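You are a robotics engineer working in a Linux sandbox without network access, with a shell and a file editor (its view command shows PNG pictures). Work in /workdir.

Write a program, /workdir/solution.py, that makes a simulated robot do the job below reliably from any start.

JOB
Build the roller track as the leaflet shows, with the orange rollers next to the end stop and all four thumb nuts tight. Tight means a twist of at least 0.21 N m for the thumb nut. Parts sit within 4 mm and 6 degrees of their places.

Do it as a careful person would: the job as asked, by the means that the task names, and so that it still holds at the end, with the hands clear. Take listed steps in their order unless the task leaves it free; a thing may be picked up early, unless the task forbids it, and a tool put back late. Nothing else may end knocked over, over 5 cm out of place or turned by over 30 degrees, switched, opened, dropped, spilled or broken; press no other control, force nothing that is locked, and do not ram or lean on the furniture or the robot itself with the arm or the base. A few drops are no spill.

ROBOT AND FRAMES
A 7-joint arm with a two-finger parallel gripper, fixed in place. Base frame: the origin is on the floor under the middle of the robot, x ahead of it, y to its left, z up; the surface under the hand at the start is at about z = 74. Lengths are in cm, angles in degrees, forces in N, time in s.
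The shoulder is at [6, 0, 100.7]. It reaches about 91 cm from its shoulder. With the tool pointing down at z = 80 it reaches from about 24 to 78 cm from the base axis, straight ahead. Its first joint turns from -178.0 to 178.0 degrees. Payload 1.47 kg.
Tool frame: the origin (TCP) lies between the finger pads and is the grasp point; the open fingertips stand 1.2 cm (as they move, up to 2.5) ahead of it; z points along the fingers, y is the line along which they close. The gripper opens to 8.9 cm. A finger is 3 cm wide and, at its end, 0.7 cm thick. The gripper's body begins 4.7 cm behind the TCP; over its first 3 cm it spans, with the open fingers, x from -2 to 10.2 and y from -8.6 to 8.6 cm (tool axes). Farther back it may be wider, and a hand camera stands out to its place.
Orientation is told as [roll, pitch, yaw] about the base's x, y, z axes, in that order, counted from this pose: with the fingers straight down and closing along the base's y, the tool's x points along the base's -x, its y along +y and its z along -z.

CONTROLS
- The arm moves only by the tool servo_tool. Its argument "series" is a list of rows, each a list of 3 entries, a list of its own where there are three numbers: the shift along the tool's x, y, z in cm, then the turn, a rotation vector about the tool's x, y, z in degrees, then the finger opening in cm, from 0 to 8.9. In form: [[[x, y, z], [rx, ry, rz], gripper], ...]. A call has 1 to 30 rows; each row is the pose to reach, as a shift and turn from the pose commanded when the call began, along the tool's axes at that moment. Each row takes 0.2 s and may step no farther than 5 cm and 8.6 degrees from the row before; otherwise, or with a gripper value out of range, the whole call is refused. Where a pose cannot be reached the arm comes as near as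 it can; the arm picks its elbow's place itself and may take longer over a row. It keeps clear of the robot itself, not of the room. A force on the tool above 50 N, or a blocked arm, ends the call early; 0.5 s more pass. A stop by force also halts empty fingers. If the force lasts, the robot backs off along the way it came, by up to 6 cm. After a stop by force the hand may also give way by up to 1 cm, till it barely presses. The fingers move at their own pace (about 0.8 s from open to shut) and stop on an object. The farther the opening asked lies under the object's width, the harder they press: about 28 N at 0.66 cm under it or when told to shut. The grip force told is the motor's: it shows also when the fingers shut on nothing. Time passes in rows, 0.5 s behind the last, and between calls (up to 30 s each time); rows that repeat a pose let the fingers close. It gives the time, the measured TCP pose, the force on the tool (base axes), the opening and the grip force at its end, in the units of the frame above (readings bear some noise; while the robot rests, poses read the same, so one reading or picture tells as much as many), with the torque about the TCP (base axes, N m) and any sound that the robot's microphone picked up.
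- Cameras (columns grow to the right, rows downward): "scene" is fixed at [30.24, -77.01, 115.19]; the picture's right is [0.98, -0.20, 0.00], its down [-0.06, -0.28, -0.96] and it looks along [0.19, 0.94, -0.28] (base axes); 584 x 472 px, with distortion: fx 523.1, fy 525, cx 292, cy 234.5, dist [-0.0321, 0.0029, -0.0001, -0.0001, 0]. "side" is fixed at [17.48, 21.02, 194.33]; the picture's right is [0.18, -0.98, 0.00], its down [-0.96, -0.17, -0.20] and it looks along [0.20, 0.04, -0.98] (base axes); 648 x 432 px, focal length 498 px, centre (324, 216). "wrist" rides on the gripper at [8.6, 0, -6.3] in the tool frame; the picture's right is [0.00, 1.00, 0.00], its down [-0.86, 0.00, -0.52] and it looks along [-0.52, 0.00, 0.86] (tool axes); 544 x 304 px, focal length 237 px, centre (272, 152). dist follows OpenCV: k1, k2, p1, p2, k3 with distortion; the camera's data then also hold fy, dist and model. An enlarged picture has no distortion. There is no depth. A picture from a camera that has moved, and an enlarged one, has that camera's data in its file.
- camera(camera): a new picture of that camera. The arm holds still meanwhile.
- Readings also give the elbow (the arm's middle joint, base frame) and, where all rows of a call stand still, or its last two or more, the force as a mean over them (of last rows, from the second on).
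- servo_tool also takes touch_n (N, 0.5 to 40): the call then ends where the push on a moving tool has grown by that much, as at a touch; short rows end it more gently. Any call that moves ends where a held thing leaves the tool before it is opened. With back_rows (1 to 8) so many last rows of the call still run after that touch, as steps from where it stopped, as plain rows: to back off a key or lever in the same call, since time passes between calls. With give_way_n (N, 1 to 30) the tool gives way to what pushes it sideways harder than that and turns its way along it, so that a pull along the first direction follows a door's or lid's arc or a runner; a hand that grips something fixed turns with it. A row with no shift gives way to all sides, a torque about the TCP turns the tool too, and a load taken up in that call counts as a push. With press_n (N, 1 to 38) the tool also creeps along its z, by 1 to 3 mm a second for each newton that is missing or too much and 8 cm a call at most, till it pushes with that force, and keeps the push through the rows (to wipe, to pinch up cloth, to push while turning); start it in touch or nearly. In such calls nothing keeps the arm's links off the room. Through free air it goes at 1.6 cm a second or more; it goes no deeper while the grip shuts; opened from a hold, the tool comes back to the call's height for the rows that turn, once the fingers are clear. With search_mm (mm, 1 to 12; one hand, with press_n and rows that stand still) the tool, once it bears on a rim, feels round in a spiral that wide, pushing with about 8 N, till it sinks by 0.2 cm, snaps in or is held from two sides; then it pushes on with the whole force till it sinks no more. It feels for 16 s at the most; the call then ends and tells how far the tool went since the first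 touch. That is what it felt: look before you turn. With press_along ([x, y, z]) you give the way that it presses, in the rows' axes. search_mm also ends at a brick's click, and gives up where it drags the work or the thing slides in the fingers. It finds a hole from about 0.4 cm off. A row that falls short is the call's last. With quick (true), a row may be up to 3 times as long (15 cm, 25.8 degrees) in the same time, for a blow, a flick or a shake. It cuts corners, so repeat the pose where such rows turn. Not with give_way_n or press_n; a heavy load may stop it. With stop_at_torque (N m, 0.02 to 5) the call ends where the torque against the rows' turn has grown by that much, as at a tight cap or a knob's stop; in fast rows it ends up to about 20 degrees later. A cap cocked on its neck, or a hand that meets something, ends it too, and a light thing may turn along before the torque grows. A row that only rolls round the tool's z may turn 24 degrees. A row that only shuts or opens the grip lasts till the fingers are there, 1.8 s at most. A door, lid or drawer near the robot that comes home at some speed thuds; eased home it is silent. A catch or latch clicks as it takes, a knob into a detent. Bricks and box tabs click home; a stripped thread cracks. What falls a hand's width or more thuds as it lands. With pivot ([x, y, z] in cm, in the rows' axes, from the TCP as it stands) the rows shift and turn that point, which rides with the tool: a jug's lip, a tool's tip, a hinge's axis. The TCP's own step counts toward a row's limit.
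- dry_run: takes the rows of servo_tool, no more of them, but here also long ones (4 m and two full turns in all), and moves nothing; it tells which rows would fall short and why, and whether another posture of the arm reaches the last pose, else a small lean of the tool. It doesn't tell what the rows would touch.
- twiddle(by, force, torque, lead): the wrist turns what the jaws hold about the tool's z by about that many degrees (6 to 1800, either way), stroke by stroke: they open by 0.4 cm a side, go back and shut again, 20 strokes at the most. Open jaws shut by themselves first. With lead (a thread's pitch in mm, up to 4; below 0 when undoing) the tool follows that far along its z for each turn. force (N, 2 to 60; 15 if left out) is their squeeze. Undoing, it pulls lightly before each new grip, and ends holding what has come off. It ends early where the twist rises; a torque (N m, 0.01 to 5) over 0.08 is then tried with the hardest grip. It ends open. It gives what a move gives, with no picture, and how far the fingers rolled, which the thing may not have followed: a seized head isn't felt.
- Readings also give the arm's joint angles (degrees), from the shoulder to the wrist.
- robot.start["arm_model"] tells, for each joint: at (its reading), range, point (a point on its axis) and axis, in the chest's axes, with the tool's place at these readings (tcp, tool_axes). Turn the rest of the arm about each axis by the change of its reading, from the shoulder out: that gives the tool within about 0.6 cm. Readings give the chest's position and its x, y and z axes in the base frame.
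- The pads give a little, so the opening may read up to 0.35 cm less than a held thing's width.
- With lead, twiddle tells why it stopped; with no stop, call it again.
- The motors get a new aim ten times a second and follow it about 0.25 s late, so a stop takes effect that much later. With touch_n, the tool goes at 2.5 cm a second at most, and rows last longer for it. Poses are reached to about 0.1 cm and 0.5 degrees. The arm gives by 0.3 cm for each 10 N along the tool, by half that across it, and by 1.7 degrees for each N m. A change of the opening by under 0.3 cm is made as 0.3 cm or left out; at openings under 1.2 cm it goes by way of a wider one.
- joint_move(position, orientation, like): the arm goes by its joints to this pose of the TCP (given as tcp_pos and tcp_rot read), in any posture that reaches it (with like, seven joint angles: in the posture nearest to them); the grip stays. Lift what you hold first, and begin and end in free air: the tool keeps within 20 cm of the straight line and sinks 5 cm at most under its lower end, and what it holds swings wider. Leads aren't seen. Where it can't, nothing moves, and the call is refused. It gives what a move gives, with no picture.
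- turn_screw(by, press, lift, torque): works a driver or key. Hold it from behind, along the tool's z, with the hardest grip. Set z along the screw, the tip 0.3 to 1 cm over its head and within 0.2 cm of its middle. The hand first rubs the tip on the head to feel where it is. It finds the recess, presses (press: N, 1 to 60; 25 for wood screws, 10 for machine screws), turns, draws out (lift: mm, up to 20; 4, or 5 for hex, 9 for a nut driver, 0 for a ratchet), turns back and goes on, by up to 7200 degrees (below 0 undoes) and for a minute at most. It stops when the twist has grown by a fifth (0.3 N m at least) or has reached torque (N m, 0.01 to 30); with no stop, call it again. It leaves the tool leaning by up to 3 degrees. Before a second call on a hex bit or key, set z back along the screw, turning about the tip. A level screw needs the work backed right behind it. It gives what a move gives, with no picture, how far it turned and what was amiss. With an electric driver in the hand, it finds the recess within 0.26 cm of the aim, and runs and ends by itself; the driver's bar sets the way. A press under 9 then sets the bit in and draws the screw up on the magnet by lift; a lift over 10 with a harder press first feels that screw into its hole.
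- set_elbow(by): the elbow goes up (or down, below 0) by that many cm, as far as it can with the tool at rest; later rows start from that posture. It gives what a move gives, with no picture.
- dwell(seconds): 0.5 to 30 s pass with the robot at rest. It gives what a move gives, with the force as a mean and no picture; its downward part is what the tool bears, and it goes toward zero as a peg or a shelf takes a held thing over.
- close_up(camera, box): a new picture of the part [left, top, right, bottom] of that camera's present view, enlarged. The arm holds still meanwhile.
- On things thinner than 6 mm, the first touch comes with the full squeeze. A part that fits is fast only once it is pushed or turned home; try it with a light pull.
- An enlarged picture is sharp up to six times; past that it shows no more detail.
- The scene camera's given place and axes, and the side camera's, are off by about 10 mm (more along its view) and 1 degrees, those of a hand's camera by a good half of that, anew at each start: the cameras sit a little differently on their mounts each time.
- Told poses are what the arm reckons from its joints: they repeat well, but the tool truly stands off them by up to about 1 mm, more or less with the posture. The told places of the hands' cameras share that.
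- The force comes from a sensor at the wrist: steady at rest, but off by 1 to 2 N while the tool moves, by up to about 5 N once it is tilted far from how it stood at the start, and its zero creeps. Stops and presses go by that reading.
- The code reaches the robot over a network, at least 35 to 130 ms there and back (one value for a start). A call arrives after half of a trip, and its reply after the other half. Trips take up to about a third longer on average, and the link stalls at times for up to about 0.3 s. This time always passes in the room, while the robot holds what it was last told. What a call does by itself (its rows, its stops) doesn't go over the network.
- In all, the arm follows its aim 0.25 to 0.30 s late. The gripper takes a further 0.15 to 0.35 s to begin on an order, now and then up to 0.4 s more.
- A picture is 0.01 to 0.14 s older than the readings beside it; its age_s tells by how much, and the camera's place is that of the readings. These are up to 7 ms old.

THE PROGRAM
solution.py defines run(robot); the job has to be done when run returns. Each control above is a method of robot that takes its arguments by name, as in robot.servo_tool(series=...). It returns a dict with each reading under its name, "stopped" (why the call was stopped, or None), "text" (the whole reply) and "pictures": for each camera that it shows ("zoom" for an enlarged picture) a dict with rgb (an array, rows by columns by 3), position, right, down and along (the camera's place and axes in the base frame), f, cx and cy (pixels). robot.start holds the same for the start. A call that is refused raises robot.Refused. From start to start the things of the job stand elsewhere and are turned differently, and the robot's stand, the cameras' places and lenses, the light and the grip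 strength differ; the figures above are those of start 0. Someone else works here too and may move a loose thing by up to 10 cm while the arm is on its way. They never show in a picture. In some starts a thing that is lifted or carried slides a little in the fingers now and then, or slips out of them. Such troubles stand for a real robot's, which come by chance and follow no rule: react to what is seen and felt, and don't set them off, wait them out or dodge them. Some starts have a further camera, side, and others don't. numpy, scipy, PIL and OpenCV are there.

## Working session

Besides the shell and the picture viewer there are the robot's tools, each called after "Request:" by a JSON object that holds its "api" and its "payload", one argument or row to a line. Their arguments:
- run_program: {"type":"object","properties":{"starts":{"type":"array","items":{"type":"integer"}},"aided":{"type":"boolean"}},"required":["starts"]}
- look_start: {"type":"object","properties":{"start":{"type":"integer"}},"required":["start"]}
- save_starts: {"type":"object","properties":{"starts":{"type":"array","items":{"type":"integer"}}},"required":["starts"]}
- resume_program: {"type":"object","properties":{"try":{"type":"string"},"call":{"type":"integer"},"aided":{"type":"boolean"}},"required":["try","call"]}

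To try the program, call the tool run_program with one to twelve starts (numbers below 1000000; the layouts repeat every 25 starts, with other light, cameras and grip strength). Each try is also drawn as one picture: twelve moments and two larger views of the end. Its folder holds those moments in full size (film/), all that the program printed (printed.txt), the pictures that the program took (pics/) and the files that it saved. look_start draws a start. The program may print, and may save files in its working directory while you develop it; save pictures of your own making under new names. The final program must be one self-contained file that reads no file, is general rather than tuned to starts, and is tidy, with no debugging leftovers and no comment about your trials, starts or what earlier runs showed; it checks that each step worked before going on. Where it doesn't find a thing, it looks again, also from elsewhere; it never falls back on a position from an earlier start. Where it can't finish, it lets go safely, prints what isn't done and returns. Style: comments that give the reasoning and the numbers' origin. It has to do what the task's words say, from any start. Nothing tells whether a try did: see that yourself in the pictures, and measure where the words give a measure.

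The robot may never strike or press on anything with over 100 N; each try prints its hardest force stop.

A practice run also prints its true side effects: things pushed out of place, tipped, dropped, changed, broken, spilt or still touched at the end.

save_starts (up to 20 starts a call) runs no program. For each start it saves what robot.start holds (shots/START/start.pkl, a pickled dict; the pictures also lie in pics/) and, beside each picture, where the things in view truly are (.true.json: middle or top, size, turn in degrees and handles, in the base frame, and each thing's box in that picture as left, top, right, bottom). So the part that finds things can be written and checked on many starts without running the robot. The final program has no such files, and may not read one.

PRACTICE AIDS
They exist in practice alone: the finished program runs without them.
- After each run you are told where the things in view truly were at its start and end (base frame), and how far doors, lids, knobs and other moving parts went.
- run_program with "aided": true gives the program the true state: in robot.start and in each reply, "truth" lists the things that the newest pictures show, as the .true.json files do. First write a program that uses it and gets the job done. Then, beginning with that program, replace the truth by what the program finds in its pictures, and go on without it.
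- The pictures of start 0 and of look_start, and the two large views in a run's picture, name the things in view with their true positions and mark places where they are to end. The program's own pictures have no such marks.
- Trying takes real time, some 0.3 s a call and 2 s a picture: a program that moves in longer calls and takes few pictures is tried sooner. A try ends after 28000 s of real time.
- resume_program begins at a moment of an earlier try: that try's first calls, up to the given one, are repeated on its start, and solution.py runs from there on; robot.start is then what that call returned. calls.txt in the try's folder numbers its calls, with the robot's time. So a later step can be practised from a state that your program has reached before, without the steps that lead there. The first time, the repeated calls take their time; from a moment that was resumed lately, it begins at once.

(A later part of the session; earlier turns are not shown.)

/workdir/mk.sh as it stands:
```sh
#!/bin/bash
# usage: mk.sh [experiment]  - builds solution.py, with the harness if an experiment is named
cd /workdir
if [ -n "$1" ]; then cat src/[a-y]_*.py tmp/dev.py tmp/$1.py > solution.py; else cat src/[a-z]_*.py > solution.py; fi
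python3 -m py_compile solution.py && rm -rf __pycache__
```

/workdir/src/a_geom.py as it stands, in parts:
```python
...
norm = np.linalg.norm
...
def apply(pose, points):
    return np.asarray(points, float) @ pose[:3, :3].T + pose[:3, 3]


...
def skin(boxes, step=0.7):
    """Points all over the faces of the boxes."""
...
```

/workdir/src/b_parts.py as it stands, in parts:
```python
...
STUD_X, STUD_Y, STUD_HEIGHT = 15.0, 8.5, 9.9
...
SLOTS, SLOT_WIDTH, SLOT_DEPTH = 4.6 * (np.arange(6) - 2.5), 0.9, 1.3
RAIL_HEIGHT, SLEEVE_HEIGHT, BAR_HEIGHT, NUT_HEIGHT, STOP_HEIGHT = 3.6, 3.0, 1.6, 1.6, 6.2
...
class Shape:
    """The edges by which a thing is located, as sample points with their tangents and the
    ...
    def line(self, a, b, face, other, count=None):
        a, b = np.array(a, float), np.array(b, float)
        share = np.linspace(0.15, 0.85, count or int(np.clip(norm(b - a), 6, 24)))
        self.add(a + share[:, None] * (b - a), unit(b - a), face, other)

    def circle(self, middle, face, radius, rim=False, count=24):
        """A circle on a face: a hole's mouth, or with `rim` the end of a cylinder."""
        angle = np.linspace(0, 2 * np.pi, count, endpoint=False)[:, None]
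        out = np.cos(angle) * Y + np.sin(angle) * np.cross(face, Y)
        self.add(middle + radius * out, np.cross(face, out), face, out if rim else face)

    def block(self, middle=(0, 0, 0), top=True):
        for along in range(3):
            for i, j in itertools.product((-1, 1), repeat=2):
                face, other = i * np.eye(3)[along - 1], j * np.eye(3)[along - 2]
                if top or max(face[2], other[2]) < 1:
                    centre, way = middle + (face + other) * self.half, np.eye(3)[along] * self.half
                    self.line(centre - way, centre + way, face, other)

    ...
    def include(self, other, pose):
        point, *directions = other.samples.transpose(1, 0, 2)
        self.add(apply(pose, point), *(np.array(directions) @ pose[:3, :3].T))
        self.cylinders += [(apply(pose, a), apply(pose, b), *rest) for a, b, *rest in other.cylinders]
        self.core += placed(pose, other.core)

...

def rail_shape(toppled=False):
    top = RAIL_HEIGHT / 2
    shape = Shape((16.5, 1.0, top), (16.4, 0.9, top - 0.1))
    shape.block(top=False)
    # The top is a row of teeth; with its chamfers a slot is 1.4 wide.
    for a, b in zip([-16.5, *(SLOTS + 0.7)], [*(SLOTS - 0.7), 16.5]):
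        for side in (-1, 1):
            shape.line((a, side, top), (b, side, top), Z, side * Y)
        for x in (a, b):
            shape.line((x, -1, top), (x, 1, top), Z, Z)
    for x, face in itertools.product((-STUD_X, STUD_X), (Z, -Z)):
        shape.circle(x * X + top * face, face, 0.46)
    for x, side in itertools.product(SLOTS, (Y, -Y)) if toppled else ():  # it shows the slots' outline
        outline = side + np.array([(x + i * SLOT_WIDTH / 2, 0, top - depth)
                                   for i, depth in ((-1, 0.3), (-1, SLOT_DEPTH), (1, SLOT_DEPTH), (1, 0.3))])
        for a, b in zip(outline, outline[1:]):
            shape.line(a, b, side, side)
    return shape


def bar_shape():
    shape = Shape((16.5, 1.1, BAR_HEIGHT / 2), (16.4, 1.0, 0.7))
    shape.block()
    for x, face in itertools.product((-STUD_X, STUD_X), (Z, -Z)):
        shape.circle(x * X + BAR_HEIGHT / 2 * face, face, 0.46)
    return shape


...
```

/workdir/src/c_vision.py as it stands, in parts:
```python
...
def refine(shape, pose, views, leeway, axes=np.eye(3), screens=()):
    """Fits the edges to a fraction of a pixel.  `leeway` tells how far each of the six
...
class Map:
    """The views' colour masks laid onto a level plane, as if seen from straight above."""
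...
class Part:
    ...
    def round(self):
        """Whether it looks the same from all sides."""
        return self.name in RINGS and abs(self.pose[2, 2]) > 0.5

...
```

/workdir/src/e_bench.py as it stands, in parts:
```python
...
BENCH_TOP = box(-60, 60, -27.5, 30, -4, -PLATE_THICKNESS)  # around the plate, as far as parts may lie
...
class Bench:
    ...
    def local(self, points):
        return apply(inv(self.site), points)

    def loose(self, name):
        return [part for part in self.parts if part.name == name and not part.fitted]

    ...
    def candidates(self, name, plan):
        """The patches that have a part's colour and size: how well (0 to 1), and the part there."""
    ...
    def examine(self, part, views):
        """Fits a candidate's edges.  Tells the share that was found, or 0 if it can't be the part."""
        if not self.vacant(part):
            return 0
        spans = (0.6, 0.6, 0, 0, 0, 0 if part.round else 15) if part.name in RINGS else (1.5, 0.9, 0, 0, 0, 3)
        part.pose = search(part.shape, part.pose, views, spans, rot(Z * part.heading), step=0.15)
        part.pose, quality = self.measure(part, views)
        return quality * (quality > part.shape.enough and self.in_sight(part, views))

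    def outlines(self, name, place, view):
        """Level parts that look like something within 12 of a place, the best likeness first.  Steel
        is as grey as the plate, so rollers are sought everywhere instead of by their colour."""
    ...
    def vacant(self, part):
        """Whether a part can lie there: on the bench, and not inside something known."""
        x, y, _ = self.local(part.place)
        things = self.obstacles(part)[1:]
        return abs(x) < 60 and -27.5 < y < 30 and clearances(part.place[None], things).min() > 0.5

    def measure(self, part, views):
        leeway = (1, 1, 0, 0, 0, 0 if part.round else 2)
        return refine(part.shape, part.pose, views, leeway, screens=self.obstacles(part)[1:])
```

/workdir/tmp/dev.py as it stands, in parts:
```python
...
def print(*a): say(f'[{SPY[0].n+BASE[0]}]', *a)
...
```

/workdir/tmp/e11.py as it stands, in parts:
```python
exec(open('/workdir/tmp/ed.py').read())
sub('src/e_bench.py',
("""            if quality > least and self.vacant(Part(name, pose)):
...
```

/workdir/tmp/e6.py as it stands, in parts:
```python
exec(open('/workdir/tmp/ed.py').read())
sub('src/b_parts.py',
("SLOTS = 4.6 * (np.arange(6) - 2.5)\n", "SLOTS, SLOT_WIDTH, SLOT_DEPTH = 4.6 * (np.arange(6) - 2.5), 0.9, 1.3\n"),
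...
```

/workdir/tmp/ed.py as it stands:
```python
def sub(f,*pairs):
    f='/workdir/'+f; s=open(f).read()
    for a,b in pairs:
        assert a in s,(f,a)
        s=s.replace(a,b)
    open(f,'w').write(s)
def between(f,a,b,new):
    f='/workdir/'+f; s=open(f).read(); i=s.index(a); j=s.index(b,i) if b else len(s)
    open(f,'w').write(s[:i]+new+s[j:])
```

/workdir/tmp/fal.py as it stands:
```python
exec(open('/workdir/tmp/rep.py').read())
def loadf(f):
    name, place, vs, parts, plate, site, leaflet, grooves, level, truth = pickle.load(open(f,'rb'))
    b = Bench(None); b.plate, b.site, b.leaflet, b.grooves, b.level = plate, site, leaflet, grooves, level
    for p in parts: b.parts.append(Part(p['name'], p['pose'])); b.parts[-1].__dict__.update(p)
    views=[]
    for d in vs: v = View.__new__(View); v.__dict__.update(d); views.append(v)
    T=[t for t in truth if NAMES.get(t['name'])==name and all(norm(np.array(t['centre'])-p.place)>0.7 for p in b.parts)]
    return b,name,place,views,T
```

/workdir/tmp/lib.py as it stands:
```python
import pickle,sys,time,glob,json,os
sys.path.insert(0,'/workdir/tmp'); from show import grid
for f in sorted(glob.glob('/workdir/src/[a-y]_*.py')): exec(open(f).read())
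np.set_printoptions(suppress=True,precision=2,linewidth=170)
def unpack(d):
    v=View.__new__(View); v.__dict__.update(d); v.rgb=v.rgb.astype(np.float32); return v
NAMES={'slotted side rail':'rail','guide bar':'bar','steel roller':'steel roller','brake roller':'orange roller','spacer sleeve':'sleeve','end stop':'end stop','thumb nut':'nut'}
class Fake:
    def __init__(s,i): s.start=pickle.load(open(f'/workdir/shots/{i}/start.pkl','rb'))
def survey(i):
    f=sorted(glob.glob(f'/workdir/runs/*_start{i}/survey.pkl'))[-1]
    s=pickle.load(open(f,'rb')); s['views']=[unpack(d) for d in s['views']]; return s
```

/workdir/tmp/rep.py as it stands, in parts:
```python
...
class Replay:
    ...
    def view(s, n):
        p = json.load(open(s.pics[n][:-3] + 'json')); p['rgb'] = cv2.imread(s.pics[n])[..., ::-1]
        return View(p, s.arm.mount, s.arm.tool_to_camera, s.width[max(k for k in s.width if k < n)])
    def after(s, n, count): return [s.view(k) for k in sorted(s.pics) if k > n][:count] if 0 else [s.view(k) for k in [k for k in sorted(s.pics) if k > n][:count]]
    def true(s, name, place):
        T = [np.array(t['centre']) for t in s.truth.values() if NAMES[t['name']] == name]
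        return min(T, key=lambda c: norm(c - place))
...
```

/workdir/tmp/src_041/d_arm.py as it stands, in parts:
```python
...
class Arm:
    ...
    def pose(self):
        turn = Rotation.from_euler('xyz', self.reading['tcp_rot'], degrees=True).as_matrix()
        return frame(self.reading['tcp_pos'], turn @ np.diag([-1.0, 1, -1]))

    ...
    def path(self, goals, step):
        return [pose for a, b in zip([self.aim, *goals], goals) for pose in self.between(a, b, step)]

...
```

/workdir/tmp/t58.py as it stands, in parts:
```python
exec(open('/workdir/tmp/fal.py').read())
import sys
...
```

```bash
cd /workdir; cat > tmp/t60.py <<'E'
exec(open('/workdir/tmp/rep.py').read())
import sys
def merits(b,views,true):
    corners = apply(b.site, skin([BENCH_TOP], 999)); plan = Map(views, corners.min(0), corners.max(0))
    found=[(c,b.examine(p,views),p) for c,p in b.candidates('rail',plan)]; out=[]
    for t in true:
        near=[(c+q,p) for c,q,p in found if norm((p.place-t)[:2])<3]
        out.append('/'.join(f"{max([m for m,p in near if k(p)],default=0):.2f}" for k in (lambda p:p.upright,lambda p:p.inverted,lambda p:not p.upright and not p.inverted)))
    stray=max([c+q for c,q,p in found if all(norm((p.place-t)[:2])>=3 for t in true)],default=0)
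    return ' '.join(out)+f' stray {stray:.2f}'
for d in sys.argv[1:]:
    r=Replay(os.path.basename(d)); n=r.states[0][1]; job=r.job(n); b=job.bench
    rails=sorted(b.loose('rail'),key=lambda p:norm(p.place-job.arm.shoulder)); true=[p.place for p in rails]
    views=[r.view(k) for k in [k for k in sorted(r.pics) if k<=n][-24:]]
    keep=b.parts; b.parts=[]; t=time.process_time(); s=merits(b,views,true); t=time.process_time()-t
    b.parts=[p for p in keep if p is not rails[0]]; s2=merits(b,r.after(n,4),true[:1])
    job=r.job(r.states[1][1]); b=job.bench; p=b.loose('rail')[0]; b.parts.remove(p); s3=merits(b,r.after(r.states[1][1],4),[p.place])
    print(d[5:],s,'|',s2,'|',s3,f'{t:.0f}s',flush=True)
E
ls -d runs/03[78]_start* | xargs -n 9 -P 2 timeout 570 python3 tmp/t60.py
```

```text
037_start27 1.54/1.16/0.86 1.66/1.28/0.78 stray 0.00 | 1.96/1.97/0.65 stray 0.97 | 1.98/1.99/0.64 stray 0.00 13s
038_start53 1.57/1.18/0.84 1.66/1.31/0.73 stray 0.00 | 1.89/1.92/0.66 stray 0.92 | 1.91/1.88/0.67 stray 0.00 13s
037_start28 1.51/1.21/0.81 1.54/1.27/0.72 stray 0.00 | 1.88/1.92/0.66 stray 0.93 | 1.84/1.80/0.68 stray 0.00 15s
038_start54 1.59/1.26/0.83 1.68/1.50/0.73 stray 0.00 | 1.91/1.96/1.14 stray 0.93 | 1.98/1.99/1.25 stray 0.00 15s
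037_start31 1.51/1.20/0.81 1.68/0.89/0.69 stray 0.00 | 1.96/1.99/0.62 stray 0.41 | 1.85/1.76/1.21 stray 0.00 15s
038_start55 1.50/0.75/0.75 1.50/1.20/0.85 stray 0.00 | 1.83/1.81/0.67 stray 0.79 | 1.88/1.91/0.66 stray 0.00 15s
037_start36 1.57/1.19/0.86 1.72/1.39/0.70 stray 0.00 | 1.89/1.98/0.63 stray 0.93 | 1.92/1.97/0.62 stray 0.00 13s
038_start56 1.64/1.30/0.80 1.72/0.87/0.73 stray 0.00 | 1.96/1.96/1.12 stray 0.51 | 1.99/1.90/0.62 stray 0.00 15s
038_start58 1.61/1.22/0.81 1.73/1.38/0.69 stray 0.00 | 1.96/1.99/0.66 stray 0.99 | 1.96/1.74/0.69 stray 1.84 14s
037_start50 1.66/1.41/0.71 1.67/1.27/0.80 stray 0.00 | 1.87/1.99/0.62 stray 0.82 | 1.90/1.99/0.63 stray 0.00 23s
038_start59 1.52/1.06/0.91 1.73/1.34/0.77 stray 0.00 | 1.89/1.90/0.66 stray 0.90 | 0.52/0.43/0.86 stray 0.99 16s
037_start51 1.71/1.36/0.71 1.51/1.15/0.86 stray 0.00 | 1.96/1.96/1.15 stray 0.71 | 1.97/2.00/0.66 stray 0.00 15s
038_start61 1.60/1.18/0.87 1.75/1.40/0.72 stray 0.00 | 1.93/1.96/1.11 stray 0.95 | 1.94/1.96/1.08 stray 0.00 16s
037_start57 1.53/0.76/0.78 1.51/0.74/0.82 stray 0.00 | 1.91/1.97/0.62 stray 0.68 | 1.94/2.00/0.61 stray 0.00 19s
038_start75 1.72/1.43/0.69 1.63/0.73/0.81 stray 0.00 | 1.95/1.99/0.62 stray 0.90 | 1.96/1.99/0.62 stray 0.00 19s
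037_start60 1.52/1.10/0.90 1.74/1.40/0.72 stray 0.00 | 1.91/1.91/0.65 stray 0.98 | 1.98/1.98/0.61 stray 0.00 12s
038_start76 1.70/1.39/0.70 1.50/1.15/0.85 stray 0.00 | 1.94/1.99/0.63 stray 0.86 | 1.95/1.99/0.65 stray 0.00 12s
038_start52 1.53/1.15/0.84 1.71/1.34/0.75 stray 0.00 | 1.96/1.95/0.66 stray 0.99 | 1.98/1.97/0.66 stray 0.00 12s
```

```bash
cd /workdir; cat > tmp/e12.py <<'E'
exec(open('/workdir/tmp/ed.py').read())
between('src/b_parts.py', "def rail_shape", "def bar_shape", '''def teeth_shape(face):
    """Where the slots cross a rail's top; with its chamfers a slot is 1.4 wide."""
    shape = Shape((16.5, 1.0, RAIL_HEIGHT / 2), (0, 0, 0))
    for x in np.r_[SLOTS - 0.7, SLOTS + 0.7]:
        shape.line(face * RAIL_HEIGHT / 2 + (x, -1, 0), face * RAIL_HEIGHT / 2 + (x, 1, 0), face, face)
    return shape


def rail_shape(toppled=False):
    top = RAIL_HEIGHT / 2
    shape = Shape((16.5, 1.0, top), (16.4, 0.9, top - 0.1))
    shape.block(top=False)
    shape.include(teeth_shape(Z), np.eye(4))
    for side in (-1, 1):
        shape.line((16.5 * side, -1, top), (16.5 * side, 1, top), Z, Z)
        for a, b in zip([-16.5, *(SLOTS + 0.7)], [*(SLOTS - 0.7), 16.5]):
            shape.line((a, side, top), (b, side, top), Z, side * Y)
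    for x, face in itertools.product((-STUD_X, STUD_X), (Z, -Z)):
        shape.circle(x * X + top * face, face, 0.46)
    for x, side in itertools.product(SLOTS, (Y, -Y)) if toppled else ():  # it shows the slots' outline
        outline = side + np.array([(x + i * SLOT_WIDTH / 2, 0, top - depth)
                                   for i, depth in ((-1, 0.3), (-1, SLOT_DEPTH), (1, SLOT_DEPTH), (1, 0.3))])
        for a, b in zip(outline, outline[1:]):
            shape.line(a, b, side, side)
    return shape


''')
sub('src/e_bench.py',
("""        part.pose, quality = self.measure(part, views)
        return quality""", """        part.pose, quality = self.measure(part, views)
        # From above, a rail on its teeth differs from an upright one only in showing no slots.
        if part.name == 'rail' and part.inverted and refine(teeth_shape(-Z), part.pose, views, (1, 0, 0, 0, 0, 0))[1] > 0.25:
            return 0
        return quality"""))
E
python3 tmp/e12.py; python3 - <<'E'
s=open('/workdir/tmp/t60.py').read()
s=s.replace("def merits","_r=refine; TQ=[]\ndef refine(shape,pose,views,leeway,*a,**k):\n    r=_r(shape,pose,views,leeway,*a,**k)\n    if tuple(leeway)==(1,0,0,0,0,0): TQ.append(float(round(r[1],2)))\n    return r\ndef merits")
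s=s.replace("    return ' '.join(out)+f' stray {stray:.2f}'","    tq=TQ[:]; TQ.clear(); return ' '.join(out)+f' stray {stray:.2f} {tq}'")
s=s.replace("for d in sys.argv[1:]:","""if sys.argv[1]=='inv':
    r=Replay('043_start100'); b,name,place,views,T=loadf('runs/043_start100/fallen_219.pkl'); r.job(r.states[1][1])
    print(merits(b,[r.view(k) for k in [k for k in sorted(r.pics) if k<=213][-24:]],[np.array(T[0]['centre'])]))
    print(merits(b,r.after(219,4),[np.array(T[0]['centre'])])); sys.exit()
for d in sys.argv[1:]:""").replace("tmp/rep.py","tmp/fal.py")
open('/workdir/tmp/t60.py','w').write(s)
E
python3 tmp/t60.py inv; ls -d runs/03[78]_start* | xargs -n 9 -P 2 timeout 520 python3 tmp/t60.py
```

```text
1.27/1.55/0.91 stray 0.79 [0.0]
1.57/1.94/0.64 stray 0.00 [0.0]
038_start53 1.57/0.61/0.84 1.66/0.76/0.73 stray 0.00 [0.85, 0.85] | 1.89/0.92/0.66 stray 0.92 [0.92] | 1.91/0.93/0.67 stray 0.00 [0.95] 12s
037_start27 1.54/0.60/0.86 1.66/0.76/0.78 stray 0.00 [0.76, 0.79] | 1.96/0.98/0.65 stray 0.97 [0.93] | 1.98/1.00/0.64 stray 0.00 [0.94] 13s
037_start28 1.51/0.67/0.81 1.54/0.78/0.72 stray 0.00 [0.54, 0.65] | 1.88/0.92/0.66 stray 0.93 [0.87] | 1.84/0.92/0.68 stray 0.00 [0.86] 12s
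038_start54 1.59/0.67/0.83 1.68/0.83/0.73 stray 0.00 [0.68, 0.77] | 1.91/0.96/1.14 stray 0.93 [0.86] | 1.98/0.99/1.25 stray 0.00 [0.99] 14s
037_start31 1.51/0.72/0.81 1.68/0.89/0.69 stray 0.00 [0.7, 0.87] | 1.96/0.99/0.62 stray 0.41 [0.93] | 1.85/0.99/1.21 stray 0.00 [0.81] 13s
038_start55 1.50/0.75/0.75 1.50/0.67/0.85 stray 0.00 [0.49, 0.64] | 1.83/0.93/0.67 stray 0.79 [0.75] | 1.88/0.99/0.66 stray 0.00 [0.73] 14s
038_start56 1.64/0.71/0.80 1.72/0.87/0.73 stray 0.00 [0.84, 0.88] | 1.96/0.97/1.12 stray 0.51 [0.97, 0.12] | 1.99/0.99/0.62 stray 0.00 [1.0] 13s
037_start36 1.57/0.62/0.86 1.72/0.80/0.70 stray 0.00 [0.79, 0.82] | 1.89/0.98/0.63 stray 0.93 [0.76] | 1.92/0.97/0.62 stray 0.00 [0.88] 15s
038_start58 1.61/0.66/0.81 1.73/0.84/0.69 stray 0.00 [0.82, 0.88] | 1.96/0.99/0.66 stray 0.99 [0.92] | 1.96/0.99/0.69 stray 1.84 [0.86, 0.87] 18s
037_start50 1.66/0.82/0.71 1.67/0.75/0.80 stray 0.00 [0.63, 0.76] | 1.87/0.99/0.62 stray 0.82 [0.78, 0.18] | 1.90/0.99/0.63 stray 0.00 [0.85] 26s
038_start59 1.52/0.54/0.91 1.73/0.79/0.77 stray 0.00 [0.89, 0.94] | 1.89/0.90/0.66 stray 0.90 [0.96] | 0.52/0.43/0.86 stray 0.99 [0.01, 0.22] 17s
037_start51 1.71/0.80/0.71 1.51/0.60/0.86 stray 0.00 [0.78, 0.74] | 1.96/0.98/1.15 stray 0.71 [0.91] | 1.97/1.00/0.66 stray 0.00 [0.93] 13s
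038_start61 1.60/0.62/0.87 1.75/0.80/0.72 stray 0.00 [0.87, 0.94] | 1.93/0.96/1.11 stray 0.95 [0.92] | 1.94/0.96/1.08 stray 0.00 [0.94] 16s
037_start57 1.53/0.76/0.78 1.51/0.74/0.82 stray 0.00 [0.73, 0.58] | 1.91/0.97/0.62 stray 0.68 [0.84, 0.0] | 1.94/1.00/0.61 stray 0.00 [0.85] 18s
038_start75 1.72/0.84/0.69 1.63/0.73/0.81 stray 0.00 [0.84, 0.88] | 1.95/0.99/0.62 stray 0.90 [0.91, 0.71] | 1.96/0.99/0.62 stray 0.00 [0.92] 24s
037_start60 1.52/0.55/0.90 1.74/0.78/0.72 stray 0.00 [0.93, 0.9] | 1.91/0.91/0.65 stray 0.98 [1.0] | 1.98/0.98/0.61 stray 0.00 [1.0] 18s
038_start76 1.70/0.82/0.70 1.50/0.59/0.85 stray 0.00 [0.69, 0.74] | 1.94/0.99/0.63 stray 0.86 [0.87] | 1.95/1.00/0.65 stray 0.00 [0.88] 19s
038_start52 1.53/0.61/0.84 1.71/0.83/0.75 stray 0.00 [0.82, 0.8] | 1.96/0.98/0.66 stray 0.99 [0.95] | 1.98/0.99/0.66 stray 0.00 [0.95] 19s
```

```bash
cd /workdir; grep -l MOVED runs/03[378]*/log.txt; grep -n "====\|MOVED\|TRACK wide\|SAY\|rail fitted" runs/038_start58/log.txt | head -12 | cut -c1-200; cat > tmp/t61.py <<'E'
exec(open('/workdir/tmp/rep.py').read())
r=Replay('038_start58'); job=r.job(r.states[1][1]); b=job.bench; p=b.loose('rail')[0]; b.parts.remove(p); views=r.after(r.states[1][1],4)
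print(b.local(p.place),[(q.name,b.local(q.place)) for q in b.parts if q.name=='rail'])
corners = apply(b.site, skin([BENCH_TOP], 999)); plan = Map(views, corners.min(0), corners.max(0))
for c,q in b.candidates('rail',plan): e=b.examine(q,views); print(round(c,2),round(e,2),b.local(q.place),q.pose[2,:3],b.vacant(q))
E
python3 tmp/t61.py
```

```text
24:==== rail [0.  8.5 1.8]
33:SAY [71] Trouble: the rail is no longer where it was
36:==== rail [0.  8.5 1.8]
62:MEASURE rail fitted [ 0.   -0.06  0.06] [0.   0.   0.24] q0.71 1 TRUE[-0.   -0.09  0.13] yaw-90.0 tilt0
63:==== rail [ 0.  -8.5  1.8]
100:MEASURE rail fitted [ 0.   -0.03 -0.02] [0.   0.   0.05] q0.86 1 TRUE[ 0.1  -0.01  0.13] yaw90.0 tilt0
101:==== steel roller [-11.5   0.    2.7]
124:==== steel roller [-6.9  0.   2.7]
145:==== steel roller [-2.3  0.   2.7]
167:==== steel roller [2.3 0.  2.7]
206:==== orange roller [6.9 0.  2.7]
226:==== orange roller [11.5  0.   2.7]
[-28.69   4.94   1.  ] [('rail', array([-23.72,  -4.59,   1.  ]))]
0.99 0.97 [-28.65   5.02   1.  ] [0. 0. 1.] True
0.97 0.87 [-20.32   1.82   1.  ] [0. 0. 1.] True
0.99 0 [-28.64   5.04   1.  ] [ 0.  0. -1.] True
0.97 0 [-20.3    1.82   1.  ] [ 0.  0. -1.] True
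0.69 0.0 [-29.77   5.05   0.2 ] [0. 1. 0.] True
0.63 0.52 [-19.43   1.85   0.2 ] [0. 1. 0.] True
0.69 0.0 [-29.53   4.7    0.2 ] [ 0. -1.  0.] True
0.63 0.0 [-20.92   2.03   0.2 ] [ 0. -1.  0.] True
```

```bash
cd /workdir; ./mk.sh x4
```

```text
(no output)
```

Request:
{"api": "run_program", "payload": {
  "starts": [100,101,104,102,106,110],
  "aided": true
}}

```text
start 100: the program ran to its end; ended at 1049 s after 436 calls; force stops 0; side effects: none; picture: runs/044_start100/film.png
truly, at the start (base frame, cm): slotted side rail middle [22.8, 70.9, 75.8], turned 40.0 degrees; guide bar middle [25.1, 54.0, 74.8], turned 46.0 degrees; slotted side rail middle [26.9, 48.7, 75.8], turned 47.0 degrees; guide bar middle [22.5, 60.8, 74.8], turned 44.0 degrees; steel roller middle [69.9, -10.3, 76.2], turned 0.0 degrees; steel roller middle [74.0, -0.3, 76.2], turned 0.0 degrees; steel roller middle [76.1, 4.6, 76.2], turned 0.0 degrees; steel roller middle [80.2, 14.6, 76.2], turned 0.0 degrees; brake roller middle [71.9, -5.3, 76.2], turned 0.0 degrees; brake roller middle [78.1, 9.6, 76.2], turned 0.0 degrees; spacer sleeve middle [20.8, 28.8, 75.5], turned -58.0 degrees; spacer sleeve middle [37.2, 15.3, 75.5], turned -129.0 degrees; spacer sleeve middle [34.8, 25.6, 75.5], turned 39.0 degrees; spacer sleeve middle [54.3, 6.1, 75.5], turned -62.0 degrees; end stop middle [47.7, 7.7, 77.1], turned -44.0 degrees; thumb nut middle [20.0, 34.0, 74.8], turned 136.0 degrees
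truly, at the end (base frame, cm): slotted side rail middle [57.5, 36.5, 76.6], turned -41.0 degrees; guide bar middle [25.1, 54.0, 74.8], turned 46.0 degrees; slotted side rail middle [26.6, 49.2, 75.0], turned 45.0 degrees; guide bar middle [22.5, 60.8, 74.8], turned 44.0 degrees; steel roller middle [69.9, -10.3, 76.2], turned 0.0 degrees; steel roller middle [74.0, -0.3, 76.2], turned 0.0 degrees; steel roller middle [76.1, 4.6, 76.2], turned 0.0 degrees; steel roller middle [80.2, 14.6, 76.2], turned 0.0 degrees; brake roller middle [71.9, -5.3, 76.2], turned 0.0 degrees; brake roller middle [78.1, 9.6, 76.2], turned 0.0 degrees; spacer sleeve middle [20.8, 28.8, 75.5], turned -58.0 degrees; spacer sleeve middle [37.2, 15.3, 75.5], turned -129.0 degrees; spacer sleeve middle [34.8, 25.6, 75.5], turned 39.0 degrees; spacer sleeve middle [54.3, 6.1, 75.5], turned -62.0 degrees; end stop middle [47.7, 7.7, 77.1], turned -44.0 degrees; thumb nut middle [20.0, 34.0, 74.8], turned 136.0 degrees
[85] ['heard: thud']
DROP rail 0.73 [-0.04  6.38 12.4 ]
[86] Trouble: dropped
FALLEN none cpu130 [(array([-2.79, -1.6 ,  0.97]), -34.0, 90)]
[188] Trouble: the arm fell short
[191] Trouble: the arm fell short
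[248] Trouble: the rail is not in the fingers
FALLEN none cpu133 [(array([0.81, 7.95, 1.77]), -41.0, 0), (array([-30.02,  -5.06,   0.17]), 45.0, 90)]
[299] Trouble: the rail is not in the fingers
FALLEN none cpu121 [(array([0.81, 7.95, 1.77]), -41.0, 0), (array([-30.02,  -5.06,   0.17]), 45.0, 90)]
[350] Trouble: the rail is not in the fingers
FALLEN none cpu78 [(array([0.81, 7.95, 1.77]), -41.0, 0), (array([-30.02,  -4.92,   0.17]), 45.0, 90)]
[434] Trouble: the rail is not in the fingers
FAILED Trouble('six tries at one step have failed')

start 101: the program ran to its end; ended at 1048 s after 493 calls; force stops 0; side effects: none; picture: runs/044_start101/film.png
truly, at the start (base frame, cm): slotted side rail middle [62.5, 18.5, 75.8], turned 0.0 degrees; guide bar middle [60.8, 31.6, 74.8], turned 0.0 degrees; slotted side rail middle [59.9, 23.7, 75.8], turned 6.0 degrees; guide bar middle [60.3, 36.6, 74.8], turned 1.0 degrees; steel roller middle [54.6, -42.2, 76.2], turned 0.0 degrees; steel roller middle [65.4, -42.1, 76.2], turned 0.0 degrees; steel roller middle [70.8, -42.0, 76.2], turned 0.0 degrees; steel roller middle [81.6, -41.9, 76.2], turned 0.0 degrees; brake roller middle [60.0, -42.1, 76.2], turned 0.0 degrees; brake roller middle [76.2, -42.0, 76.2], turned 0.0 degrees; spacer sleeve middle [51.7, -5.8, 75.5], turned -60.0 degrees; spacer sleeve middle [54.1, 10.8, 75.5], turned 81.0 degrees; spacer sleeve middle [48.5, -16.9, 75.5], turned -112.0 degrees; spacer sleeve middle [52.0, -27.8, 75.5], turned -49.0 degrees; end stop middle [49.8, -11.7, 77.1], turned -97.0 degrees; thumb nut middle [46.5, 11.3, 74.8], turned -57.0 degrees
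truly, at the end (base frame, cm): slotted side rail middle [77.0, -4.1, 76.6], turned -90.0 degrees; guide bar middle [60.8, 31.6, 74.8], turned 0.0 degrees; slotted side rail middle [45.9, -30.3, 75.0], turned -90.0 degrees; guide bar middle [60.3, 36.6, 74.8], turned 1.0 degrees; steel roller middle [54.6, -42.2, 76.2], turned 119.0 degrees; steel roller middle [65.4, -42.1, 76.2], turned 119.0 degrees; steel roller middle [70.8, -42.0, 76.2], turned 119.0 degrees; steel roller middle [81.6, -41.9, 76.2], turned 119.0 degrees; brake roller middle [60.0, -42.1, 76.2], turned 117.0 degrees; brake roller middle [76.2, -42.0, 76.2], turned 117.0 degrees; spacer sleeve middle [51.7, -5.8, 75.5], turned -60.0 degrees; spacer sleeve middle [54.1, 10.8, 75.5], turned 81.0 degrees; spacer sleeve middle [55.6, -16.2, 75.5], turned -104.0 degrees; spacer sleeve middle [52.0, -27.8, 75.5], turned -49.0 degrees; end stop middle [49.8, -11.7, 77.1], turned -97.0 degrees; thumb nut middle [46.5, 11.3, 74.8], turned -57.0 degrees
DROP rail 0.37 [-13.85  -3.39  12.42]
[78] Trouble: dropped
FALLEN none cpu208 [(array([-29.22,  -4.63,   0.25]), -5.0, 90)]
DROP rail 0.33 [ 19.31 -17.24  12.47]
[190] Trouble: dropped
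FALLEN none cpu142 [(array([ 27.82, -20.49,   0.25]), 97.0, 90)]
[262] Trouble: the rail is not in the fingers
FALLEN none cpu103 [(array([ 26.02, -22.8 ,   0.25]), -90.0, 90)]
[316] Trouble: the rail is not in the fingers
FALLEN none cpu85 [(array([ 26.12, -22.7 ,   0.25]), -90.0, 90)]
[375] Trouble: the rail is not in the fingers
FALLEN none cpu97 [(array([ 26.32, -22.6 ,   0.25]), -90.0, 90)]
[435] Trouble: the rail is not in the fingers
FALLEN none cpu70 [(array([ 26.32, -22.6 ,   0.25]), -90.0, 90)]
[491] Trouble: the rail is not in the fingers
FAILED Trouble('six tries at one step have failed')

start 104: the program ran to its end; ended at 460 s after 232 calls; force stops 0; side effects: none; picture: runs/044_start104/film.png
truly, at the start (base frame, cm): slotted side rail middle [60.7, 8.6, 75.8], turned 6.0 degrees; guide bar middle [62.6, 19.9, 74.8], turned 1.0 degrees; slotted side rail middle [70.5, 15.5, 75.8], turned 0.0 degrees; guide bar middle [63.8, 26.2, 74.8], turned -7.0 degrees; steel roller middle [49.4, -53.4, 76.2], turned 0.0 degrees; steel roller middle [60.0, -51.9, 76.2], turned 0.0 degrees; steel roller middle [65.4, -51.1, 76.2], turned 0.0 degrees; steel roller middle [76.1, -49.6, 76.2], turned 0.0 degrees; brake roller middle [54.7, -52.7, 76.2], turned 0.0 degrees; brake roller middle [70.7, -50.4, 76.2], turned 0.0 degrees; spacer sleeve middle [48.3, -10.6, 75.5], turned 86.0 degrees; spacer sleeve middle [42.4, -2.8, 75.5], turned 151.0 degrees; spacer sleeve middle [54.7, -3.2, 75.5], turned -63.0 degrees; spacer sleeve middle [53.0, -33.5, 75.5], turned 9.0 degrees; end stop middle [49.9, -27.1, 77.1], turned 75.0 degrees; thumb nut middle [47.9, 1.1, 74.8], turned 143.0 degrees
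truly, at the end (base frame, cm): slotted side rail middle [77.0, -14.0, 76.6], turned 90.0 degrees; guide bar middle [62.6, 19.9, 74.8], turned 1.0 degrees; slotted side rail middle [60.0, -14.1, 76.6], turned -90.0 degrees; guide bar middle [63.8, 26.2, 74.8], turned -7.0 degrees; steel roller middle [49.4, -53.4, 76.2], turned 0.0 degrees; steel roller middle [60.0, -51.9, 76.2], turned 0.0 degrees; steel roller middle [65.4, -51.1, 76.2], turned 0.0 degrees; steel roller middle [76.1, -49.6, 76.2], turned 0.0 degrees; brake roller middle [54.7, -52.7, 76.2], turned 0.0 degrees; brake roller middle [70.7, -50.4, 76.2], turned 0.0 degrees; spacer sleeve middle [48.3, -10.6, 75.5], turned 86.0 degrees; spacer sleeve middle [42.4, -2.8, 75.5], turned 151.0 degrees; spacer sleeve middle [51.0, -4.6, 75.5], turned -38.0 degrees; spacer sleeve middle [53.0, -33.5, 75.5], turned 9.0 degrees; end stop middle [49.9, -27.1, 77.1], turned 75.0 degrees; thumb nut middle [47.9, 0.3, 74.8], turned 139.0 degrees
DROP rail 0.32 [-12.92  -3.62  12.43]
[76] Trouble: dropped
FALLEN none cpu167 [(array([-21.79,  -8.4 ,   0.97]), 16.0, 0)]
DROP rail 0.79 [ 0.01 -8.38 12.27]
[151] Trouble: dropped
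FALLEN none cpu162 [(array([-5.  , -8.07,  1.77]), -73.0, 0)]
ALL IN

start 102: the program ran to its end; ended at 610 s after 299 calls; force stops 0; side effects: none; picture: runs/044_start102/film.png
truly, at the start (base frame, cm): slotted side rail middle [63.1, 14.5, 75.8], turned 179.0 degrees; guide bar middle [62.5, 25.2, 74.8], turned 0.0 degrees; slotted side rail middle [63.3, 19.2, 75.8], turned 0.0 degrees; guide bar middle [58.5, 38.4, 74.8], turned 146.0 degrees; steel roller middle [49.4, -44.7, 76.2], turned 0.0 degrees; steel roller middle [60.2, -45.5, 76.2], turned 0.0 degrees; steel roller middle [65.6, -45.8, 76.2], turned 0.0 degrees; steel roller middle [76.4, -46.5, 76.2], turned 0.0 degrees; brake roller middle [54.8, -45.1, 76.2], turned 0.0 degrees; brake roller middle [71.0, -46.2, 76.2], turned 0.0 degrees; spacer sleeve middle [50.9, 7.5, 75.5], turned -76.0 degrees; spacer sleeve middle [42.7, -10.1, 75.5], turned 160.0 degrees; spacer sleeve middle [51.3, -26.2, 75.5], turned 17.0 degrees; spacer sleeve middle [54.9, -8.9, 75.5], turned 0.0 degrees; end stop middle [50.0, -31.8, 77.1], turned -91.0 degrees; thumb nut middle [53.4, -1.2, 74.8], turned -147.0 degrees
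truly, at the end (base frame, cm): slotted side rail middle [60.0, -9.1, 76.6], turned 90.0 degrees; guide bar middle [62.5, 25.2, 74.8], turned 0.0 degrees; slotted side rail middle [77.0, -9.1, 76.6], turned -90.0 degrees; guide bar middle [58.5, 38.4, 74.8], turned 146.0 degrees; steel roller middle [49.4, -44.7, 76.2], turned 0.0 degrees; steel roller middle [60.2, -45.5, 76.2], turned 0.0 degrees; steel roller middle [65.6, -45.8, 76.2], turned 0.0 degrees; steel roller middle [76.4, -46.5, 76.2], turned 0.0 degrees; brake roller middle [54.8, -45.1, 76.2], turned 0.0 degrees; brake roller middle [71.0, -46.2, 76.2], turned 0.0 degrees; spacer sleeve middle [50.9, 7.5, 75.5], turned -76.0 degrees; spacer sleeve middle [42.7, -10.1, 75.5], turned 160.0 degrees; spacer sleeve middle [51.3, -26.2, 75.5], turned 17.0 degrees; spacer sleeve middle [54.9, -8.9, 75.5], turned 0.0 degrees; end stop middle [50.0, -31.8, 77.1], turned -91.0 degrees; thumb nut middle [53.4, -1.2, 74.8], turned -147.0 degrees
[75] ['heard: thud']
DROP rail 0.54 [-4.71  0.48 12.42]
[76] Trouble: dropped
FALLEN none cpu121 [(array([-9.11, -2.18,  1.81]), 124.0, 0)]
[132] ['heard: thud']
[132] Trouble: stopped in row 12: the held thing left the tool; the commanded pose is now the measured one
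FALLEN none cpu115 [(array([-3.61,  0.42,  1.81]), 104.0, 0)]
[182] Trouble: the rail is no longer where it was
[222] ['heard: thud']
DROP rail 0.62 [ 0.03 -8.55 12.38]
[223] Trouble: dropped
FALLEN none cpu157 [(array([-1.61, -4.68,  1.81]), 96.0, 0)]
ALL IN

start 106: the program ran to its end; ended at 574 s after 291 calls; force stops 0; side effects: none; picture: runs/044_start106/film.png
truly, at the start (base frame, cm): slotted side rail middle [59.5, 25.6, 75.8], turned -4.0 degrees; guide bar middle [63.2, 36.2, 74.8], turned 3.0 degrees; slotted side rail middle [69.6, 48.4, 75.8], turned -172.0 degrees; guide bar middle [63.9, 41.8, 74.8], turned 1.0 degrees; steel roller middle [54.5, -41.6, 76.2], turned 0.0 degrees; steel roller middle [64.3, -37.0, 76.2], turned 0.0 degrees; steel roller middle [69.2, -34.7, 76.2], turned 0.0 degrees; steel roller middle [79.0, -30.2, 76.2], turned 0.0 degrees; brake roller middle [59.4, -39.3, 76.2], turned 0.0 degrees; brake roller middle [74.1, -32.5, 76.2], turned 0.0 degrees; spacer sleeve middle [45.4, -7.0, 75.5], turned 116.0 degrees; spacer sleeve middle [59.8, 30.8, 75.5], turned 27.0 degrees; spacer sleeve middle [55.0, 19.2, 75.5], turned -170.0 degrees; spacer sleeve middle [53.0, 0.0, 75.5], turned -4.0 degrees; end stop middle [52.2, -15.0, 77.1], turned -22.0 degrees; thumb nut middle [50.6, 17.1, 74.8], turned -97.0 degrees
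truly, at the end (base frame, cm): slotted side rail middle [77.1, 1.0, 76.6], turned 90.0 degrees; guide bar middle [63.2, 36.3, 74.8], turned 3.0 degrees; slotted side rail middle [60.0, 1.0, 76.6], turned -90.0 degrees; guide bar middle [63.9, 41.8, 74.8], turned 1.0 degrees; steel roller middle [54.5, -41.6, 76.2], turned 0.0 degrees; steel roller middle [64.3, -37.0, 76.2], turned 0.0 degrees; steel roller middle [69.2, -34.7, 76.2], turned 0.0 degrees; steel roller middle [79.0, -30.2, 76.2], turned 0.0 degrees; brake roller middle [59.4, -39.3, 76.2], turned 0.0 degrees; brake roller middle [74.1, -32.5, 76.2], turned 0.0 degrees; spacer sleeve middle [45.4, -7.0, 75.5], turned 116.0 degrees; spacer sleeve middle [59.8, 30.8, 75.5], turned 27.0 degrees; spacer sleeve middle [55.0, 19.2, 75.5], turned -170.0 degrees; spacer sleeve middle [53.0, 0.0, 75.5], turned -4.0 degrees; end stop middle [52.2, -15.0, 77.1], turned -22.0 degrees; thumb nut middle [50.6, 17.1, 74.8], turned -97.0 degrees
[61] Trouble: the leaflet is not to be seen
[111] ['heard: thud']
DROP rail 0.19 [-20.04  -6.88  12.38]
[112] Trouble: dropped
FALLEN none cpu139 [(array([-23.69,  -7.77,   1.  ]), 4.0, 0)]
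DROP rail 0.41 [-23.78  -3.73  12.41]
[190] Trouble: dropped
FALLEN rail [-25.58   5.08   0.63] [51.15 89.72 90.11] TRUE[-0.04  0.01 -0.03] yaw-151.0 tilt88 cpu140
ALL IN

start 110: the program ran to its end; ended at 487 s after 245 calls; force stops 0; side effects: none; picture: runs/044_start110/film.png
truly, at the start (base frame, cm): slotted side rail middle [56.8, 26.7, 75.8], turned 1.0 degrees; guide bar middle [52.5, 40.2, 74.8], turned 0.0 degrees; slotted side rail middle [56.9, 33.9, 75.8], turned -7.0 degrees; guide bar middle [49.1, 54.6, 74.8], turned 39.0 degrees; steel roller middle [37.0, -30.4, 76.2], turned 0.0 degrees; steel roller middle [47.8, -29.2, 76.2], turned 0.0 degrees; steel roller middle [53.1, -28.6, 76.2], turned 0.0 degrees; steel roller middle [63.9, -27.4, 76.2], turned 0.0 degrees; brake roller middle [42.4, -29.8, 76.2], turned 0.0 degrees; brake roller middle [58.5, -28.0, 76.2], turned 0.0 degrees; spacer sleeve middle [40.6, 9.4, 75.5], turned -91.0 degrees; spacer sleeve middle [34.6, 7.1, 75.5], turned -53.0 degrees; spacer sleeve middle [52.8, -15.5, 75.5], turned 125.0 degrees; spacer sleeve middle [40.6, 4.3, 75.5], turned 139.0 degrees; end stop middle [42.4, -10.2, 77.1], turned -154.0 degrees; thumb nut middle [35.7, 27.5, 74.8], turned 156.0 degrees
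truly, at the end (base frame, cm): slotted side rail middle [67.1, 6.0, 76.6], turned 90.0 degrees; guide bar middle [52.5, 40.2, 74.8], turned 0.0 degrees; slotted side rail middle [50.1, 5.9, 76.6], turned 90.0 degrees; guide bar middle [49.1, 54.6, 74.8], turned 39.0 degrees; steel roller middle [37.0, -30.4, 76.2], turned 0.0 degrees; steel roller middle [47.8, -29.2, 76.2], turned 0.0 degrees; steel roller middle [53.1, -28.6, 76.2], turned 0.0 degrees; steel roller middle [63.9, -27.4, 76.2], turned 0.0 degrees; brake roller middle [42.4, -29.8, 76.2], turned 0.0 degrees; brake roller middle [58.5, -28.0, 76.2], turned 0.0 degrees; spacer sleeve middle [40.6, 9.4, 75.5], turned -91.0 degrees; spacer sleeve middle [34.6, 7.1, 75.5], turned -53.0 degrees; spacer sleeve middle [52.8, -15.5, 75.5], turned 125.0 degrees; spacer sleeve middle [40.6, 4.3, 75.5], turned 139.0 degrees; end stop middle [42.4, -10.2, 77.1], turned -154.0 degrees; thumb nut middle [35.7, 27.5, 74.8], turned 156.0 degrees
[75] ['heard: thud']
DROP rail 0.73 [ 0.02  6.23 12.38]
[76] Trouble: dropped
FALLEN none cpu115 [(array([-2.26,  1.52,  1.72]), 81.0, 0)]
DROP rail 0.72 [-0.03 -8.4  12.41]
[168] Trouble: dropped
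FALLEN none cpu150 [(array([-6.36, -7.08,  1.72]), 76.0, 0)]
ALL IN
```

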